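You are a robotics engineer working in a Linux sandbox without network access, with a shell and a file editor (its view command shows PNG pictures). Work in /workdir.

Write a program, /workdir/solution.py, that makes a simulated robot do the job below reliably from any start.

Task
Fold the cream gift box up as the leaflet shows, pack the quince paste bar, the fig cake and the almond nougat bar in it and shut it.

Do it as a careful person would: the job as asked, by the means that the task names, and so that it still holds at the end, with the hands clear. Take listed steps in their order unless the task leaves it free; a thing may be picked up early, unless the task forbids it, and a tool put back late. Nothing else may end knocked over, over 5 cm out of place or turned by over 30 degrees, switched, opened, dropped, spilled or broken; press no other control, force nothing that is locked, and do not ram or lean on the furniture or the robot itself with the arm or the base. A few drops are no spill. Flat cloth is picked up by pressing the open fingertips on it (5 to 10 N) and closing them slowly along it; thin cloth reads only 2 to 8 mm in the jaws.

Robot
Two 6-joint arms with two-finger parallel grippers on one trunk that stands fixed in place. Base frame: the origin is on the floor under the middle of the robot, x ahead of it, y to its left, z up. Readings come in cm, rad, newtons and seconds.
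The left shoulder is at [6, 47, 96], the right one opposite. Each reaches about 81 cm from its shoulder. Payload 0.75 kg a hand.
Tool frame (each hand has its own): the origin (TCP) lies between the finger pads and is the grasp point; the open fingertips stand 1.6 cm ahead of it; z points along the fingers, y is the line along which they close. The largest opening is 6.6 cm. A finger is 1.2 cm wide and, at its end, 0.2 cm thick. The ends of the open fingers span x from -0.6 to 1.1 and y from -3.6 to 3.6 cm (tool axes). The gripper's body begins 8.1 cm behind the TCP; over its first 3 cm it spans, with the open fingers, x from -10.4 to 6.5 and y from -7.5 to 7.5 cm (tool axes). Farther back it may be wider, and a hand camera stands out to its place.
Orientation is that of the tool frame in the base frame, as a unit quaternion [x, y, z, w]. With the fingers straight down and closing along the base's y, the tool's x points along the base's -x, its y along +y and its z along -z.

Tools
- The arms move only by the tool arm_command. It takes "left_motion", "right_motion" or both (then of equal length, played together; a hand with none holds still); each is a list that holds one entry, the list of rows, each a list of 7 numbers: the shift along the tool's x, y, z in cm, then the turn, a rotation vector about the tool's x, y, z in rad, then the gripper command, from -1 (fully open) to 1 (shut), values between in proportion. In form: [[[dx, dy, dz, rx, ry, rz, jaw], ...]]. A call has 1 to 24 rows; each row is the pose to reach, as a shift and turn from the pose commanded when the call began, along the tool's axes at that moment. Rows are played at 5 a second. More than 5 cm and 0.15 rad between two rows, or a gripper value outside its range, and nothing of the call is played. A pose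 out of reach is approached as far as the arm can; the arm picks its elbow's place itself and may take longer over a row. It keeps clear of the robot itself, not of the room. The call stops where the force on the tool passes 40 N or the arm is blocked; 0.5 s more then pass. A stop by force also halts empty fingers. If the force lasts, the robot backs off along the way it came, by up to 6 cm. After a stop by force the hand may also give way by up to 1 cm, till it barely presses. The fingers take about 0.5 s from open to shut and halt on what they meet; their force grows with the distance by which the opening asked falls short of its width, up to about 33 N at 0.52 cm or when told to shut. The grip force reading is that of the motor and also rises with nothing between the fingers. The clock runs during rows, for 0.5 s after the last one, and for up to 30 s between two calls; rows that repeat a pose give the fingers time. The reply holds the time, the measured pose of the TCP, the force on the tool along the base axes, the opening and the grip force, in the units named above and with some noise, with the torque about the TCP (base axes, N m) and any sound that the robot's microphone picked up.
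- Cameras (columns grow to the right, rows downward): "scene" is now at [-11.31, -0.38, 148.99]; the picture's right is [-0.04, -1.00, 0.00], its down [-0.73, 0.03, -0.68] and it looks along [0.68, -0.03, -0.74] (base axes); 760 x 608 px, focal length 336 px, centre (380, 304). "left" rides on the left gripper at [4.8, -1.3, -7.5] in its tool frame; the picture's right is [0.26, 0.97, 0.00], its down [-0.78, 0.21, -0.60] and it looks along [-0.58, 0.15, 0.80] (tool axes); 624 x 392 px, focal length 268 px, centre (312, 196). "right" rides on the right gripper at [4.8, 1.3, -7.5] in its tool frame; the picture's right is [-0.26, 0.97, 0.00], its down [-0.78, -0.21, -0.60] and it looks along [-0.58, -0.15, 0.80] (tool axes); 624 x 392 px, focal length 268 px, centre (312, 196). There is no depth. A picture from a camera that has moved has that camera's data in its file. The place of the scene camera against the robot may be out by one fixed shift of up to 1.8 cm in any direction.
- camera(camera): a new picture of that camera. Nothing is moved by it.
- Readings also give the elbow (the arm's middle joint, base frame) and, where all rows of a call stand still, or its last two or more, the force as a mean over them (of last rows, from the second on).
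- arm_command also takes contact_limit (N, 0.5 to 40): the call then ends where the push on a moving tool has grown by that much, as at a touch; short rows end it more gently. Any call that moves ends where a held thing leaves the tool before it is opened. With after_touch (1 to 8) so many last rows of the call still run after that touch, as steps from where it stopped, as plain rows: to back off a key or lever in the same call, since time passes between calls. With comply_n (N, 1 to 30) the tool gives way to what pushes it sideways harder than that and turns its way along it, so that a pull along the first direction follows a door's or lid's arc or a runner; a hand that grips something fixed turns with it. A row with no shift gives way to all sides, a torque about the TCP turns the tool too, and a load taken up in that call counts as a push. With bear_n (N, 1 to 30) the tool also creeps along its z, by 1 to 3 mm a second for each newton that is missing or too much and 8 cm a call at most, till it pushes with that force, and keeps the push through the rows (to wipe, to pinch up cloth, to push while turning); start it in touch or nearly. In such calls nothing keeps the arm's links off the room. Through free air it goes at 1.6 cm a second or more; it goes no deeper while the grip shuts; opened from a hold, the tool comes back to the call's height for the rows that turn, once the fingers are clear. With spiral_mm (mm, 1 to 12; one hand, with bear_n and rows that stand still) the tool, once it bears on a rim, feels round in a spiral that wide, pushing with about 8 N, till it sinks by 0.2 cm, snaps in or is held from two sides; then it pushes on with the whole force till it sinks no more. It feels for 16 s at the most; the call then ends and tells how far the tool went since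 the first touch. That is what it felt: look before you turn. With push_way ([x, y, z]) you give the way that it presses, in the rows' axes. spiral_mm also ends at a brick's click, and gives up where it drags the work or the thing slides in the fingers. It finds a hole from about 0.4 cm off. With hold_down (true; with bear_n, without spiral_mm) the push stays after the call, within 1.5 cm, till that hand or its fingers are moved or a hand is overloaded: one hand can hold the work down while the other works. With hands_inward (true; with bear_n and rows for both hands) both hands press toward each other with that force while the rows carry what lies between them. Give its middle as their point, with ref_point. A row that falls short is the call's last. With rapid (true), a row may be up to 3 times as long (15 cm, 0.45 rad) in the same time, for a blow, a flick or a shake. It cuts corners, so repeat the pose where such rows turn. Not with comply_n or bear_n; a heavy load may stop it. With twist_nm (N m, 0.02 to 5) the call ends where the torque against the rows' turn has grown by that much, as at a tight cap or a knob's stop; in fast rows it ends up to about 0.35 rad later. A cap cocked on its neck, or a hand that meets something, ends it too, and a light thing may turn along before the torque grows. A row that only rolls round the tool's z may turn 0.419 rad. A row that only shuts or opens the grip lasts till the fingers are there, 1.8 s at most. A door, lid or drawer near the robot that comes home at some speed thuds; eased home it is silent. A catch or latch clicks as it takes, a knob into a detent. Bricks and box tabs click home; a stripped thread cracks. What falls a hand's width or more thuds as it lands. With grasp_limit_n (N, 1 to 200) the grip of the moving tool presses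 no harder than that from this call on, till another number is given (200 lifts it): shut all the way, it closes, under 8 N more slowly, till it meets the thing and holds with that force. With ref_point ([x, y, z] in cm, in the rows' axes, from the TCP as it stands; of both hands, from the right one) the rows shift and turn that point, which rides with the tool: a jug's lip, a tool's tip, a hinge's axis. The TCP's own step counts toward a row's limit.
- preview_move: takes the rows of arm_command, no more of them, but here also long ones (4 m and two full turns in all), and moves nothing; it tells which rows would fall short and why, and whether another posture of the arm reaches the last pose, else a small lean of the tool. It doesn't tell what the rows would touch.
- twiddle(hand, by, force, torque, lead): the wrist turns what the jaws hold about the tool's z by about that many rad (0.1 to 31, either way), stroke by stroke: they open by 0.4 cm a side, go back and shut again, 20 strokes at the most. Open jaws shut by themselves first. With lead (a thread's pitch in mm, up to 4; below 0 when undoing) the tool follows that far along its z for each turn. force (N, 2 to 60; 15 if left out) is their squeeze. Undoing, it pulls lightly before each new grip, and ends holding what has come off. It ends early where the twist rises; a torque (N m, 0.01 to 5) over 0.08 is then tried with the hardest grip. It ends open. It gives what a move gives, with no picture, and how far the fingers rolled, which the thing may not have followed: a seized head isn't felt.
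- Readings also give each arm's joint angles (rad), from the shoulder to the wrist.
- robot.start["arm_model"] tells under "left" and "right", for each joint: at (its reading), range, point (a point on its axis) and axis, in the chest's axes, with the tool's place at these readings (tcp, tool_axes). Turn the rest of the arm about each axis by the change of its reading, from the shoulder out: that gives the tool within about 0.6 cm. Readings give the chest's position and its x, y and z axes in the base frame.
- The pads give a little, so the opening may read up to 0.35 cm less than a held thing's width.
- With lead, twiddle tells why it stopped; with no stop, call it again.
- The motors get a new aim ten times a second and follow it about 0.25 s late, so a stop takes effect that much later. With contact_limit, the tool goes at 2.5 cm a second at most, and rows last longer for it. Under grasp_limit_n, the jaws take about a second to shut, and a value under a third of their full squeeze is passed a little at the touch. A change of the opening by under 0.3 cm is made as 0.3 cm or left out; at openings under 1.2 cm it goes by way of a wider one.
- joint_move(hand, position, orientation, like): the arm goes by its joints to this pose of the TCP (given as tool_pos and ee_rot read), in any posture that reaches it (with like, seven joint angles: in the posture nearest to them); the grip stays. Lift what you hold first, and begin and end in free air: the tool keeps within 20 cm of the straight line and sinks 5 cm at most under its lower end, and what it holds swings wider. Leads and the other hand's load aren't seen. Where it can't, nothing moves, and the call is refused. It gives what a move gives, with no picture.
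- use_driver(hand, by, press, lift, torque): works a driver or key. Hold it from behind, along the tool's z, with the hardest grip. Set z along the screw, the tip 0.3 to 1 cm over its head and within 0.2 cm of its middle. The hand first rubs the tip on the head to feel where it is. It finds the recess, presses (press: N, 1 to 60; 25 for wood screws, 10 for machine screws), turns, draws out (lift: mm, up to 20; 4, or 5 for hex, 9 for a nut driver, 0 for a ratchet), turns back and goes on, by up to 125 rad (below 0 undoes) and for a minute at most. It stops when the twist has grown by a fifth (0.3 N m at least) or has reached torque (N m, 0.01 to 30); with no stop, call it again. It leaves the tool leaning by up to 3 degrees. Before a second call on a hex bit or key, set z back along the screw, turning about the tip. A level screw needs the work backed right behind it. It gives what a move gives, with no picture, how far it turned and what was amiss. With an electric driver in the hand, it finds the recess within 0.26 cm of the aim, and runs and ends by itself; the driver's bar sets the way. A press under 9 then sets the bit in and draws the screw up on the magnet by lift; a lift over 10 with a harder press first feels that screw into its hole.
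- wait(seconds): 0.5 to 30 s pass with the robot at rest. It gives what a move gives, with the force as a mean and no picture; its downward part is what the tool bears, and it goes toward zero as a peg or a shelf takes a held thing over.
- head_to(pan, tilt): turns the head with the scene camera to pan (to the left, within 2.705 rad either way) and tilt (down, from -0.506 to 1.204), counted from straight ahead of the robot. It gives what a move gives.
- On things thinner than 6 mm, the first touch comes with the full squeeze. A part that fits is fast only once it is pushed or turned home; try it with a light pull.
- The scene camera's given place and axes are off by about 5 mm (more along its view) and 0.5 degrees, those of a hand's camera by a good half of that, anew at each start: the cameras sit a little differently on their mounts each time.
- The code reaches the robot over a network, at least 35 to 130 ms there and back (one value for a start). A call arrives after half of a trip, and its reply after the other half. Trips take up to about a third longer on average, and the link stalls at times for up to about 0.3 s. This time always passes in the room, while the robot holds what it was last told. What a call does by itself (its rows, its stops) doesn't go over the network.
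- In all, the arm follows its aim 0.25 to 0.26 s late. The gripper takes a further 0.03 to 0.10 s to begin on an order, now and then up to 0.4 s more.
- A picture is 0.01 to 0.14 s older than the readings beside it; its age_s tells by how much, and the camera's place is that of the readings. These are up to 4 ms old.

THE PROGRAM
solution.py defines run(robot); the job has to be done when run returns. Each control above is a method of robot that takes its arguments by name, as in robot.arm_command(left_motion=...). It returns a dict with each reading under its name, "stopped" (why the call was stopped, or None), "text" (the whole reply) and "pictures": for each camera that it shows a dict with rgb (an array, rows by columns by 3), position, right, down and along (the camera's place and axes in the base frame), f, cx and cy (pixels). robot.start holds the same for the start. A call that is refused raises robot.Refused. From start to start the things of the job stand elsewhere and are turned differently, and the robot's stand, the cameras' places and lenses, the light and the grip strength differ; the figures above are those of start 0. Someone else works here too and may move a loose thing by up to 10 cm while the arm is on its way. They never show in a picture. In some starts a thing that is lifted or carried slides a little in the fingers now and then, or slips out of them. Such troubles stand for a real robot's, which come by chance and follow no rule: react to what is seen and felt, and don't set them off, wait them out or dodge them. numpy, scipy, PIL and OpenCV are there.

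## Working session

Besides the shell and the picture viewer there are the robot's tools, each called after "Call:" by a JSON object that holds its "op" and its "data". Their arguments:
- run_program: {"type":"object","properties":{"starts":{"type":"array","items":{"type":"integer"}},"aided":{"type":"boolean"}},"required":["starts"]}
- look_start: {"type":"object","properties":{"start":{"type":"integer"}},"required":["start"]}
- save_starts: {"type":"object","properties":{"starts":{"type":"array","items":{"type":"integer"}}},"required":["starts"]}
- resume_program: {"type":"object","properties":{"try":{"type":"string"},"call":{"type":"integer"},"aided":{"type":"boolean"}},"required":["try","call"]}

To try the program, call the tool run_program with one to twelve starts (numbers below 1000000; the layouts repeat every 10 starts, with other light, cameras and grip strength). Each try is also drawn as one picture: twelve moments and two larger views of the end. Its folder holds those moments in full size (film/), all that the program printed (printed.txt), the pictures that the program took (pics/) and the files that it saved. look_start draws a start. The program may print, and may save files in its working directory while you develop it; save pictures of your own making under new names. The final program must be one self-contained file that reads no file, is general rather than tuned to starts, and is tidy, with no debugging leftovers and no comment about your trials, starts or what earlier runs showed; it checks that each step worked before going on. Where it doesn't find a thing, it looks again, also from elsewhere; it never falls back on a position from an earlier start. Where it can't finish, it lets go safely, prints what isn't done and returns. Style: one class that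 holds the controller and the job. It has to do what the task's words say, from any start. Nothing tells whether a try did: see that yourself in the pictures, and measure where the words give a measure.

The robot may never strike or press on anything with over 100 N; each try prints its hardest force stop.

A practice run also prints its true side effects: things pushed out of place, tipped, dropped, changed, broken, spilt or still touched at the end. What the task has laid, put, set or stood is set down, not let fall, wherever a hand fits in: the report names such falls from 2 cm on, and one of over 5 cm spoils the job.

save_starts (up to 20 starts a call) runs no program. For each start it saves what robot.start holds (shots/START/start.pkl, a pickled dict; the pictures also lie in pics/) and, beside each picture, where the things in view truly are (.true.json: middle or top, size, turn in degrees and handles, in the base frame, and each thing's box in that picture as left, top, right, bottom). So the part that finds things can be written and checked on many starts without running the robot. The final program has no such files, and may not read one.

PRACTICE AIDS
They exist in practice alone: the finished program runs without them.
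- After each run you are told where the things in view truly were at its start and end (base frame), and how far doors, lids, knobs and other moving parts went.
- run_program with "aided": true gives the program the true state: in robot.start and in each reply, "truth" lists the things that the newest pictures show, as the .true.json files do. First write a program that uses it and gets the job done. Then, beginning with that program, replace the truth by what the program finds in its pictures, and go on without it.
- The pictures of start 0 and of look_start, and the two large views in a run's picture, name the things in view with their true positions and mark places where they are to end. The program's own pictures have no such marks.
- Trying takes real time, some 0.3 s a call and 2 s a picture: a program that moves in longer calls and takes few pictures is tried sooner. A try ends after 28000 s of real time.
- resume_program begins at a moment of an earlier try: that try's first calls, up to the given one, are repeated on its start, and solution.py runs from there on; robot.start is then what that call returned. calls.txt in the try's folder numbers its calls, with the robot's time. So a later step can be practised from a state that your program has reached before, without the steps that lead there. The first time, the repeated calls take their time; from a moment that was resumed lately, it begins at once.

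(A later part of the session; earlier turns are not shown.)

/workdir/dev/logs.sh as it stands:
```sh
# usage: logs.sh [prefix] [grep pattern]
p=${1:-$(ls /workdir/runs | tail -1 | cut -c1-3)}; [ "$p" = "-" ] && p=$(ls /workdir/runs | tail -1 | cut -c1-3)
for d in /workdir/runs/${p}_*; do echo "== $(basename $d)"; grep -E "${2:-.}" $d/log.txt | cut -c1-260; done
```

```bash
cd /workdir && sh dev/logs.sh - | cut -c1-190
```

```text
== 082_start19
#185 274s    pushed back:~145 lid:14 Lwing:19 front:70 box [35.8, -0.6, 74.1] -85.0 F [-5  1 20] [ 0 -4 17]
#190 303s    back done back:~89 lid:? Lwing:14 front:~67 box [35.7, -0.6, 74.2] -85.0 F [ 2  5 -6] [ 0 -3 17]
#197 311s    INSPECT at [35.7 -0.5] err [-0.03  0.12] 0.3 front:66/? Rfe:12/4 back:85/?
#197 311s MARK folding_back_wall
#202 317s    pinched 0.20 front:75 box [35.7, -0.6, 74.4] -85.0 tilt 2 F [-2 -2  0] [-5  4 -6]
#209 323s    INSPECT at [37.7  0.1] err [-0.05  0.13] 0.5 front:72/? Rfe:12/4 back:84/?
#221 346s    pushed back:85 Lbe:160 box [37.7, 0.0, 74.2] -91.0 F [-1 -1  2] [ 4 -4 20]
#226 356s    pushed front:68 Lfe:153 box [37.8, 0.0, 74.1] -91.0 F [-1  1  3] [ 3 -3 21]
#234 365s    INSPECT at [37.7  0.3] err [-0.11  0.15] 0.5 front:69/? Rfe:12/4 back:84/? Lbe:86/82 Lfe:80/77
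#234 365s MARK folding_left_ears
#246 390s    pushed back:86 Rbe:156 box [37.9, 0.0, 74.1] -91.0 F [-1 -4 20] [ 4 -5  3]
#251 401s    pushed front:66 Rfe:152 box [37.9, 0.0, 74.1] -91.0 F [-1 -4 21] [0 1 2]
#259 410s    INSPECT at [37.8  0.1] err [-0.13  0.14] 0.6 front:69/? Rfe:75/77 back:83/? Rbe:83/79
#259 410s MARK folding_right_ears
#264 419s    pinched 0.20 front:74 box [38.0, -0.1, 74.5] -91.0 tilt 3 F [-1 -2  0] [-6  5 -6]
#271 430s    under Louter:0 Ltop:0 Linner:0 front:69 box [37.7, -0.4, 76.1] -90.0 tilt 10 F [ 0 -3  4] [-4  3 -3]
#273 432s    down Louter:6 Ltop:3 Linner:2 Lfe:77 Lbe:82 front:82 back:~81 box [37.4, -0.5, 74.1] -91.0 F [-1 -3  3] [ 7 -4 16]
#275 436s    up Louter:90 Ltop:7 Linner:6 Lfe:90 Lbe:90 front:82 back:~81 box [37.4, -0.5, 74.1] -91.0 F [-4 -3  2] [ 4 -1 17]
#285 449s    INSPECT at [37.5  0. ] err [-0.14  0.12] 0.9 front:72/? back:83/? Louter:43/41
#285 449s MARK raising_left_side
#290 457s    pinched 0.20 front:74 box [37.3, 0.1, 74.6] -90.0 tilt 4 F [ 6  5 -5] [-1  0 -3]
#297 467s    under Router:1 Rtop:1 Rinner:0 front:68 box [37.1, 0.2, 76.1] -90.0 tilt 12 F [ 5  2 -3] [ 1 -4  4]
#299 469s    down Router:5 Rtop:3 Rinner:2 Rfe:77 Rbe:79 front:82 back:~83 box [37.2, 0.4, 74.2] -90.0 F [-2 -1  8] [ 2 -3  3]
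#301 473s    up Router:86 Rtop:7 Rinner:6 Rfe:89 Rbe:89 front:82 back:~79 box [37.1, 0.4, 74.2] -90.0 F [ 0  1 12] [ 4 -5  3]
#311 487s    INSPECT at [37.2 -0. ] err [-0.23  0.2 ] 0.7 front:73/? back:82/? Router:40/39
#311 487s MARK raising_right_side
#316 494s    pinched 0.20 front:74 box [37.0, -0.1, 74.6] -91.0 tilt 4 F [ 1  1 -4] [-6  4 -5]
#319 497s    held front:91 back:85 box [37.1, -0.3, 74.1] -90.0 F [ 2  1 -2] [ 1 -1  9]
#321 497s    tracked at [36.9 -0.2] err [-0.17  0.12] 0.3 Rfe:75/86 Louter:41/?
#326 507s    upright [-11.6   -1.23   5.53] Louter:90 Ltop:7 Linner:4 front:91 back:~80 box [37.1, -0.3, 74.1] -90.0 F [-5 -4  3] [-1  2 10]
#333 512s    level [-10.19  -1.42   4.26] 0.62 Louter:85 Ltop:78 Linner:10 front:91 back:~81 box [37.2, -0.4, 74.1] -90.0 F [0 0 5] [-3  2  9]
#335 514s    top [-9.88 -1.44  2.84] Louter:88 Ltop:99 Linner:30 front:91 back:~82 box [37.2, -0.4, 74.1] -90.0 F [ 1  0 22] [-4  2  6]
#337 517s    turned [-10.82  -1.84   4.43] Louter:88 Ltop:98 Linner:33 front:91 back:~82 box [37.1, -0.3, 74.1] -90.0 F [-4 -2  5] [-3  3  6]
#339 520s    astride Louter:89 Ltop:98 Linner:60 front:91 back:~82 box [37.1, -0.3, 74.1] -90.0 F [2 0 4] [-2  2  7]
#342 523s    squeezed 0.90 Louter:90 Ltop:68 Linner:112 front:91 back:~82 box [37.1, -0.3, 74.2] -90.0 F [ 8  3 -3] [-1  2  9]
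#345 527s    gripped 0.90 [-10.27  -1.75   2.2 ] Louter:90 Ltop:70 Linner:110 front:91 back:~82 box [36.9, -0.2, 74.2] -89.0 F [10  4 -8] [-1  1  9]
   #346 TEXT ['heard: click, click']
#347 528s    slid 0.94 [-10.21  -1.9    1.7 ] Louter:90 Ltop:81 Linner:99 front:91 back:~82 box [36.9, -0.2, 74.1] -89.0 F [ 3  0 11] [-1  1  7]
#350 531s    released Louter:90 Ltop:82 Linner:97 front:91 back:~84 box [36.9, -0.2, 74.1] -89.0 F [ 1  1 -5] [-2  2  7]
#354 540s    pressed [-8.42  0.1   5.49] Louter:90 Ltop:94 Linner:86 front:91 back:~82 box [36.8, -0.2, 74.1] -89.0 F [-3 -2 27] [-2  1  7]
#356 542s    off Louter:90 Ltop:93 Linner:86 front:91 back:~82 box [36.8, -0.2, 74.1] -89.0 F [ 3  5 -5] [-1  0  8]
#364 551s    INSPECT at [36.7  0. ] err [-0.23  0.21] 0.2 front:92/? Rfe:75/86 back:84/? Louter:89/90 Ltop:80/93 Linner:99/86
#364 551s MARK latching_left_side
#369 558s    pinched 0.20 front:90 box [36.8, -0.2, 74.3] -90.0 tilt 2 F [-2  0  4] [-5  5 -1]
#372 561s    held front:90 back:88 box [37.5, -0.4, 74.1] -91.0 F [-4 -2 19] [-3  3 -2]
#374 561s    tracked at [37.4 -0.3] err [-0.14  0.1 ] 0.6 Router:36/? Ltop:80/93 Linner:99/86
#379 570s    upright [11.49 -1.47  5.56] Router:90 Rtop:6 Rinner:4 front:91 back:~85 box [37.5, -0.4, 74.2] -91.0 F [-1  0 20] [ 5 -4  4]
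#386 575s    level [10.03 -1.57  4.17] 0.71 Router:86 Rtop:73 Rinner:10 front:91 back:~83 box [37.5, -0.4, 74.1] -91.0 F [ 0  0 17] [ 0 -1  6]
#388 578s    top [ 9.77 -1.53  2.52] Router:88 Rtop:99 Rinner:34 front:91 back:~83 box [37.5, -0.4, 74.1] -91.0 F [ 0  0 16] [-1  0 21]
#390 581s    turned [10.63 -2.01  4.2 ] Router:88 Rtop:98 Rinner:32 front:91 back:~85 box [37.5, -0.5, 74.2] -91.0 F [ 0  0 16] [ 5 -3  4]
#392 584s    astride Router:89 Rtop:98 Rinner:55 front:91 back:~85 box [37.5, -0.5, 74.2] -91.0 F [ 0  0 16] [ 0 -1  4]
#395 587s    squeezed 0.90 Router:90 Rtop:71 Rinner:109 front:91 back:~84 box [37.6, -0.4, 74.1] -90.0 F [-1  0 17] [-6  2 -2]
#398 591s    gripped 0.90 [10.12 -1.62  2.04] Router:90 Rtop:73 Rinner:107 front:91 back:~84 box [37.5, -0.5, 74.2] -91.0 F [ 0 -1 17] [-10   6  -9]
   #399 TEXT ['heard: click, click']
#400 592s    slid 0.94 [10.16 -1.67  1.77] Router:90 Rtop:80 Rinner:100 front:91 back:~85 box [37.5, -0.5, 74.1] -91.0 F [ 0  0 16] [1 0 9]
#403 595s    released Router:90 Rtop:81 Rinner:98 front:91 back:~85 box [37.5, -0.5, 74.2] -91.0 F [ 0 -1 16] [ 0  0 -6]
#407 604s    pressed [8.45 0.03 5.38] Router:90 Rtop:95 Rinner:85 front:91 back:~85 box [37.5, -0.5, 74.1] -91.0 F [ 0  0 15] [ 0 -3 22]
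#409 606s    off Router:90 Rtop:95 Rinner:85 front:91 back:~85 box [37.5, -0.5, 74.2] -91.0 F [ 0  0 18] [-3  7 -6]
#417 615s    INSPECT at [37.2 -0.4] err [-0.06  0.21] -0.6 front:90/? back:88/? Router:89/90 Ltop:80/93 Linner:99/86 Rtop:80/95 Rinner:99/86
#417 615s MARK latching_right_side
#418 615s    END Router:90 box [37.3, -0.6, 74.2] -90.0 F [ 6  5 -2] [ 4 -5  0]
```

```bash
cd /workdir && wc -l src/*.py && cat src/a_head.py && cat dev/mk.py && cat dev/full.py
```

```text
  395 src/a_head.py
  439 src/b_core.py
  397 src/c_fold.py
  173 src/d_pack.py
  129 src/e_shut.py
   66 src/f_job.py
  109 src/z_dev.py
 1708 total
"""Folds a roll-end gift box from its flat blank, packs three sweets in it and shuts it.

Lengths are in cm, angles in degrees (joint angles in rad), forces in N. The box frame has its
origin on the table under the middle of the box's floor, u to the right, v to the lid, z up.
"""
import itertools

import cv2
import numpy as np
from scipy.ndimage import gaussian_filter, map_coordinates
from scipy.optimize import least_squares
from scipy.spatial.transform import Rotation

HANDS = {"left": -1, "right": 1}
OTHER = {"left": "right", "right": "left"}
UP = np.array([0.0, 0.0, 1.0])


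class Failure(Exception):
    """A step of the job could not be done."""


class OutOfReach(Failure):
    """An arm cannot take the pose asked of it."""


def unit(v):
    return np.asarray(v, float) / np.linalg.norm(v)


def wrap(angle, period=360.0):
    return (angle + period / 2) % period - period / 2


def cosd(angle):
    return np.cos(np.radians(angle))


def sind(angle):
    return np.sin(np.radians(angle))


def rx(angle):
    c, s = cosd(angle), sind(angle)
    return np.array([[1, 0, 0], [0, c, -s], [0, s, c]])


def ry(angle):
    c, s = cosd(angle), sind(angle)
    return np.array([[c, 0, s], [0, 1, 0], [-s, 0, c]])


def rz(angle):
    c, s = cosd(angle), sind(angle)
    return np.array([[c, -s, 0], [s, c, 0], [0, 0, 1]])


def from_rotvec(v):
    return cv2.Rodrigues(np.array(v, float))[0]


def to_rotvec(matrix):
    return Rotation.from_matrix(matrix).as_rotvec()


# ---------------------------------------------------------------------------------------- arms

SHOULDER = np.array([6.0, -47.0, 96.0])
MIRROR = np.diag([1.0, -1.0, 1.0])
FINGERS_DOWN = np.diag([-1.0, 1.0, -1.0])
FLANGE = np.array([[0.0, 0, 1], [0, 1, 0], [-1, 0, 0]])
TIP = np.array([0.36, 0.0, 1.6])  # midway between the fingertips, in the tool frame
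OPEN = 6.6
HAND_CORNERS = np.array([(x, y, z) for x, reach, z in ((-10.4, 2.3, -9.5), (-2.8, 7.5, -8.1), (2.5, 7.5, -8.1), (6.5, 2.4, -7.2))
                         for y in (-reach, reach)])
JOINT_LAG = np.array([0.002, 0.0135, 0.007, 0.003, 0.003, 0.003])  # friction over stiffness
JOINT_SAG = np.array([0.0, 0.013, -0.006, 0.0, 0.005, 0.0])
JOINT_STIFFNESS = np.array([85.0, 280.0, 270.0, 45.0, 100.0, 15.0])  # N m / rad


def lean(azimuth, elevation, roll=0.0):
    """Tool axes with the wrist in this direction from the fingertips; at roll 0 the jaws are level."""
    return rz(azimuth + 180) @ ry(elevation - 90) @ FINGERS_DOWN @ rz(roll)


def forward(hand, q):
    """Fingertip point and tool axes at these joint angles."""
    a = np.degrees(q)
    upper = rz(a[0]) @ ry(a[1])
    fore = upper @ ry(a[2] - 90)
    axes = fore @ rx(a[3]) @ ry(a[4]) @ rx(a[5]) @ FLANGE
    tip = SHOULDER + upper @ [6, 0, 30] + fore @ [30, 0, 0] + axes @ (TIP + [0, 0, 20])
    return (MIRROR @ tip, MIRROR @ axes @ MIRROR) if hand == "left" else (tip, axes)


def inverse(hand, tip, axes):
    """Joint angles for this fingertip point and these tool axes."""
    if hand == "left":
        tip, axes = MIRROR @ tip, MIRROR @ axes @ MIRROR
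    wrist = tip - axes @ (TIP + [0, 0, 20]) - SHOULDER
    upper, fore, crook = np.hypot(6, 30), 30.0, np.arctan2(6, 30)
    if np.linalg.norm(wrist) > 59.9:
        raise OutOfReach(f"the {hand} arm is too short")
    bend = np.arccos((wrist @ wrist - upper ** 2 - fore ** 2) / (2 * upper * fore))
    waist = np.arctan2(wrist[1], wrist[0])
    shoulder = (np.arctan2(np.hypot(*wrist[:2]), wrist[2]) - crook
                - np.arctan2(fore * np.sin(bend), upper + fore * np.cos(bend)))
    local = (rz(np.degrees(waist)) @ ry(np.degrees(shoulder + bend + crook) - 90)).T @ axes
    pitch = np.arccos(np.clip(local[0, 2], -1, 1))
    twist = np.arctan2(local[1, 2], -local[2, 2])
    jaws = (rx(np.degrees(twist)) @ ry(np.degrees(pitch))).T @ local[:, 1]
    roll = np.arctan2(jaws[2], jaws[1])
    if shoulder > 1.17 or not 0.1 < pitch < 2.12 or max(abs(twist), abs(roll)) > 2.95:
        raise OutOfReach(f"a joint of the {hand} arm is at its limit: {np.round([shoulder, twist, pitch, roll], 2)}")
    return np.array([waist, shoulder, bend + crook, twist, pitch, roll])


def command_row(start, end, jaw):
    """The row of an arm command that leads from one (tip, axes) to another."""
    shift = start[1].T @ (end[0] - end[1] @ TIP - start[0]) + TIP
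    return np.r_[shift, to_rotvec(start[1].T @ end[1]), np.clip(1 - 2 * jaw / OPEN, -1, 1)].tolist()


def within_row(hand, start, end):
    """The joint angles as far from start toward end as one row may go."""
    row = command_row(forward(hand, start), forward(hand, end), 0.0)
    return start + (end - start) / max(1.0, np.linalg.norm(row[:3]) / 4.8, np.linalg.norm(row[3:6]) / 0.143)


def levers(hand, q):
    """For each joint, how the fingertip point moves per radian."""
    tip = forward(hand, q)[0]
    return np.array([forward(hand, q + 1e-5 * e)[0] - tip for e in np.eye(6)]) / 1e-5


# ----------------------------------------------------------------------------------------- box

CARD = 0.3
HALF_DEPTH = 5.75
LID_HINGE = np.array([0.0, 5.8, 5.43])
FRONT = np.array([0.0, -1.0, 0.0])


def both_halves(points):
    return points + [(-u, v) for u, v in points[::-1]]


def make_panels():
    """Each panel's parent, a point on its crease, the way outward from it, and its flat outline."""
    panels = {
        "floor": (None, (0, 0), (1, 0), both_halves([(10.33, -5.75), (10.33, 5.75)])),
        "front": ("floor", (0, -5.75), (0, -1), both_halves([(9.98, -11.05), (9.98, -5.75)])),
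        "back": ("floor", (0, 5.75), (0, 1), both_halves([(9.98, 5.75), (9.98, 11.03)])),
        "lid": ("back", (0, 11.03), (0, 1), both_halves([(9.2, 11.03), (9.2, 22.2)])),
        "tuck": ("lid", (0, 22.2), (0, 1), both_halves([(8.85, 22.2), (8.85, 25.2), (8.3, 26.4), (7.0, 26.95)])),
    }
    ear = [(9.98, 5.95), (15.0, 5.95), (15.5, 6.2), (15.5, 9.3), (12.8, 10.7), (9.98, 10.95)]
    for hand, side in HANDS.items():
        for name, parent, outline in (
                ("front ear", "front", [(u, -v) for u, v in ear]),
                ("back ear", "back", ear),
                ("outer", "floor", [(10.33, -5.75), (15.64, -5.75), (15.64, 5.75), (10.33, 5.75)]),
                ("top", f"{hand} outer", [(15.64, -5.6), (16.3, -5.6), (16.3, 5.6), (15.64, 5.6)]),
                ("inner", f"{hand} top", [(16.3, -5.45), (21.6, -5.3), (21.6, 5.3), (16.3, 5.45)]),
                ("wing", "lid", [(9.2, 11.1), (11.2, 12.2), (13.0, 14.6), (13.8, 17.2), (13.8, 20.3), (9.2, 21.6)])):
            panels[f"{hand} {name}"] = (parent, (side * outline[0][0], 0), (side, 0),
                                        [(side * u, v) for u, v in outline])
    return {name: (parent, np.array([*point, CARD / 2]), np.array([*way, 0.0]),
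                   np.array([(u, v, CARD / 2) for u, v in outline]))
            for name, (parent, point, way, outline) in panels.items()}


PANELS = make_panels()


def panel_frames(folds):
    """For each panel, the turn and shift that take its flat points to where these folds put them."""
    frames = {None: (np.eye(3), np.zeros(3))}
    for name, (parent, point, way, _) in PANELS.items():
        turn, shift = frames[parent]
        fold = from_rotvec(np.array([way[1], -way[0], 0]) * np.radians(folds.get(name, 0.0)))
        frames[name] = (turn @ fold, shift + turn @ (point - fold @ point))
    return frames


def rim_samples(outline, spacing=0.4):
    """Points along a convex outline, with the edge's direction and its outward normal at each."""
    rows = []
    for a, b in zip(outline, np.roll(outline, -1, 0)):
        count = int(np.linalg.norm(b - a) / spacing)
        normal = np.cross(unit(b - a), UP)
        normal *= np.sign(normal @ (a - outline.mean(0)))
        rows += [(a + (b - a) * (k + 0.5) / count, unit(b - a), normal) for k in range(count)]
    return np.array(rows)


RIMS = {name: rim_samples(panel[3]) for name, panel in PANELS.items()}
RIM_OWNER = np.concatenate([np.full(len(rim), k) for k, rim in enumerate(RIMS.values())])
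RIM = np.concatenate(list(RIMS.values()))


def folded(folds, points, owners):
    """Flat points of the blank, each on the panel with that number, after folding."""
    frames = panel_frames(folds)
    turns = np.array([frames[name][0] for name in PANELS])
    shifts = np.array([frames[name][1] for name in PANELS])
    return np.einsum("nij,nj->ni", turns[owners], points) + shifts[owners]


# ------------------------------------------------------------------------------------ pictures

# outlines of the two fingertips as the right hand's camera sees them, in the tool frame
FINGER_OUTLINES = np.array([[(0.6, 4.15, 1.62), (0.88, 3.3, 1.62), (-0.16, 3.3, 1.62), (-1.21, 3.68, 1.62)],
                            [(0.6, -4.37, 1.62), (0.88, -3.3, 1.62), (-0.16, -3.3, 1.62), (-1.3, -4.04, 1.62)]])


def project(view, pose, points):
    """Pixels of these points for a camera at this pose (position, axes); nan behind the camera."""
    d = (points - pose[0]) @ pose[1]
    depth = np.where(d[..., 2:] > 1.0, d[..., 2:], np.nan)
    return view["centre"] + view["f"] * d[..., :2] / depth


def on_plane(view, pose, pixels, height):
    """The points at this height that these pixels show; far away for pixels above the horizon."""
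    rays = (pixels - view["centre"]) / view["f"] @ pose[1][:, :2].T + pose[1][:, 2]
    return pose[0] + rays * (height - pose[0][2]) / np.minimum(rays[..., 2:], -1e-3)


def sample(image, pixels):
    pixels = np.nan_to_num(pixels, nan=-9.0)
    return map_coordinates(image, [pixels[..., 1], pixels[..., 0]], order=1, cval=0.0)


def silhouette(view, pose, folds):
    """Mask of the pixels that the card covers."""
    mask = np.zeros(view["blue"].shape, np.uint8)
    frames = panel_frames(folds)
    for name, panel in PANELS.items():
        turn, shift = frames[name]
        corners = np.concatenate([panel[3] + CARD / 2 * UP, panel[3] - CARD / 2 * UP]) @ turn.T + shift
        pixels = project(view, pose, corners)
        if np.isfinite(pixels).all():
            cv2.fillConvexPoly(mask, cv2.convexHull(np.int32(pixels * 16)), 1, shift=4)
    return mask


def match_rim(view, pose, folds, reach):
    """Finds the card's edge against the table within reach pixels of where it is expected.

    Returns the flat points that were found, their panels, their pixels and the edge's normals.
    """
    def seen(points):
        return project(view, pose, folded(folds, points, RIM_OWNER))

    middle = seen(RIM[:, 0])
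    normal = (seen(RIM[:, 0] + 0.05 * RIM[:, 1]) - middle)[:, ::-1] * [1, -1]
    normal /= np.linalg.norm(normal, axis=1, keepdims=True) + 1e-9
    normal *= np.sign(((seen(RIM[:, 0] + 0.05 * RIM[:, 2]) - middle) * normal).sum(1))[:, None]
    face = np.sign(((seen(RIM[:, 0] + 0.05 * UP) - middle) * normal).sum(1))
    points = RIM[:, 0] + np.nan_to_num(face)[:, None] * CARD / 2 * UP
    pixels = seen(points)
    covered = silhouette(view, pose, folds).astype(np.float32)
    keep = np.isfinite(pixels + normal).all(1)
    keep &= (sample(covered, pixels + 2 * normal) < 0.3) & (sample(covered, pixels + 4 * normal) < 0.3)
    points, owners, pixels, normal = points[keep], RIM_OWNER[keep], pixels[keep], normal[keep]

    steps = np.arange(-reach - 3, reach + 3.1, 0.5)
    line = pixels[:, None] + normal[:, None] * steps[:, None]
    blue, card, wood = (sample(view[key], line) for key in ("blue", "card", "wood"))
    drop = (blue[:, 4:-8] - blue[:, 8:-4]) * (card[:, :-12] > 0.5) * (wood[:, 12:] > 0.5)
    best = np.argmax(drop * np.exp(-0.5 * (steps[6:-6] / reach) ** 2), 1).clip(1, drop.shape[1] - 2)
    before, peak, after = (drop[np.arange(len(best)), best + k] for k in (-1, 0, 1))
    offset = steps[6:-6][best] + 0.5 * np.clip(0.5 * (before - after) / np.minimum(before - 2 * peak + after, -1e-3), -1, 1)
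    good = peak > 14
    return points[good], owners[good], (pixels + normal * offset[:, None])[good], normal[good]


def edge_support(view, slopes, pose, folds, names):
    """How much of the rim of these panels, and of those that hang on them, lies on edges in the picture."""
    family = set(names)
    for child, panel in PANELS.items():
        family |= {child} if panel[0] in family else set()
    own = np.isin(RIM_OWNER, [k for k, panel in enumerate(PANELS) if panel in family])
    first, second = (project(view, pose, folded(folds, RIM[own, 0] + k * RIM[own, 1], RIM_OWNER[own])) for k in (0, 0.4))
    along = np.nan_to_num(second - first)
    length = np.linalg.norm(along, axis=1)
    normal = along[:, ::-1] * [1, -1] / (length[:, None] + 1e-9)
    reach = 2 if view["camera"] in HANDS else 1
    right, down = (sample(slope, first[:, None] + normal[:, None] * np.arange(-reach, reach + 1)[:, None])
                   for slope in slopes)
    across = abs(right * normal[:, :1] + down * normal[:, 1:]) - 0.5 * abs(right * normal[:, 1:] - down * normal[:, :1])
    return (across.max(1) / 0.04).clip(0, 1) @ np.minimum(length, 1)


def align(views, state, spread, reaches):
    """Fits the parameters x so that the card's outline lies on its edges in all the views.

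    state(x) gives the cameras' poses in the box frame and the folds; spread is how far each
    parameter may well be from zero. Returns x, its covariance and the number of edge points that fit.
    """
    x = np.zeros(len(spread))
    prior = np.diag(1 / np.square(spread))
    information, fitting = prior, 0
    for reach in reaches:
        poses, folds = state(x)
        matches = [match_rim(view, pose, folds, reach) for view, pose in zip(views, poses)]

        def errors(y):
            poses, folds = state(y)
            return np.nan_to_num(np.concatenate([
                ((project(view, pose, folded(folds, points, owners)) - pixels) * normal).sum(1)
                for view, pose, (points, owners, pixels, normal) in zip(views, poses, matches)]))

        error = errors(x)
        slopes = np.column_stack([(errors(x + 1e-3 * s * e) - error) / (1e-3 * s)
                                  for s, e in zip(spread, np.eye(len(x)))])
        for _ in range(5):
            weight = 0.2 / ((0.2 * reach) ** 2 + error ** 2)
            information = slopes.T @ (slopes * weight[:, None]) + prior
            step = -np.linalg.solve(information, slopes.T @ (weight * error) + prior @ x)
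            x, error = x + step, error + slopes @ step
        fitting = int((abs(error) < 1.0).sum())
    return x, np.linalg.inv(information), fitting


def find_finger(view, pixels):
    """How far a fingertip's outline lies in the picture from these pixels."""
    points, normals = [], []
    for a, b in zip(pixels, pixels[1:]):
        normal = unit((b - a)[::-1] * [1, -1])
        normals += [normal * np.sign(normal @ (a - pixels.mean(0)))] * 12
        points += list(a + (b - a) * np.linspace(0.1, 0.9, 12)[:, None])
    points, normals = np.array(points), np.array(normals)
    shift = np.zeros(2)
    for span, step in ((24, 1.0), (1.2, 0.15)):
        grid = shift + np.array(list(itertools.product(np.arange(-span, span + 0.01, step), repeat=2)))
        inside, outside = (sample(view["red"], grid[:, None] + points + k * normals) for k in (-1, 1))
        dark = sample(view["red"], grid[:, None] + points - 4 * normals) < 70
        shift = grid[np.argmax((np.sqrt((outside - inside).clip(0)) * dark).sum(1))]
    return shift


# ------------------------------------------------------------------------------------- packets

WRAPPERS = {"quince paste bar": (0.585, 0.304, 0.111), "fig cake": (0.385, 0.23, 0.385),
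            "almond nougat bar": (0.308, 0.452, 0.24)}  # shares of red, green and blue
PACKET = np.array([7.8, 4.2, 2.1])


def grasp_height(axes):
    """How far over the table the fingertips' middle has to be, so that the lower one keeps off it."""
    return 0.8 + 0.6 * abs(axes[2, 1])


def colours(view, pose, points):
    """The shares of red, green and blue that the view shows at these points, and their brightness."""
    pixels = project(view, pose, points)
    rgb = np.stack([sample(view[key], pixels) for key in ("red", "green", "blue")], -1)
    light = rgb.sum(-1)
    return rgb / (light[..., None] + 1), light


def has_hue(name, shares, light):
    """Which of these colours may be the packet's wrapper, in glare or in shade."""
    tint, wanted = shares - 1 / 3, np.array(WRAPPERS[name]) - 1 / 3
    along = tint @ unit(wanted)
    return (light > 60) & (along > 0.3 * np.linalg.norm(wanted)) & (along > 0.78 * np.linalg.norm(tint, axis=-1))


def match_packet(view, pose, name, middle, span, cell, yaws, far):
    """Looks for a packet's top, a white label in a frame of its wrapper's colour, within span of this point.

    The leaflet, which begins at x = far, is left out. Returns how well it fits, and its x, y and yaw.
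    """
    half, reach = int(6 / cell), int((span + 6) / cell)
    x, y = np.mgrid[-reach:reach + 1, -reach:reach + 1] * cell
    shares, light = colours(view, pose, middle + np.dstack([x, y, 0 * x]))
    wrapper, white = (np.clip(1.6 - np.linalg.norm(shares - colour, axis=2) / 0.06, 0, 1) for colour in (WRAPPERS[name], 1 / 3))
    layers = np.float32(np.dstack([wrapper, white * np.clip(light / 200 - 0.7, 0, 1), has_hue(name, shares, light)]))
    layers[middle[0] + x > np.where(abs(middle[1] + y) < 32, far, 72)] = 0
    x, y = np.mgrid[-half:half + 1, -half:half + 1] * cell
    best = (0.0, None)
    for yaw in yaws:
        along, across = abs(x * cosd(yaw) + y * sind(yaw)), abs(y * cosd(yaw) - x * sind(yaw))
        top, label = (np.clip(np.minimum(part * PACKET[0] - along, part * PACKET[1] - across) / cell + 0.5, 0, 1)
                      for part in (0.5, 0.35))
        round_it = np.maximum(along - PACKET[0] / 2, across - PACKET[1] / 2) > 1.4
        frame, label, round_it = (mask / mask.sum() for mask in (top - label, label, round_it))
        shape = np.float32(np.dstack([frame + 0.2 * label - round_it, 0.8 * label - 0.6 * frame - 0.2 * round_it,
                                      0.5 * frame - 0.2 * round_it]))
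        _, score, _, (column, row) = cv2.minMaxLoc(cv2.matchTemplate(layers, shape, cv2.TM_CCORR))
        if score > best[0]:
            best = (score, np.array([*(middle[:2] + (np.array([row, column]) + half - reach) * cell), yaw]))
    return best
# usage: mk.py script.py [run state]
import sys,glob,base64,pickle
parts=sorted(glob.glob('/workdir/src/[a-z]_*.py')); st=''
if len(sys.argv)>2:
    d=glob.glob('/workdir/runs/'+sys.argv[2]+'*')[0]; raw=open(f'{d}/state_{sys.argv[3]}.pkl','rb').read(); st=base64.b64encode(raw).decode(); print(d.split('/')[-1],'call',pickle.loads(raw)[0])
src=''.join(open(p).read() for p in parts)+f'\nSTATE={st!r}\n'+open(sys.argv[1]).read()
compile(src,'solution.py','exec'); open('/workdir/solution.py','w').write(src)
def script(b):
    b.do_job(); b.note('END','lid','tuck','left wing','right wing')
```

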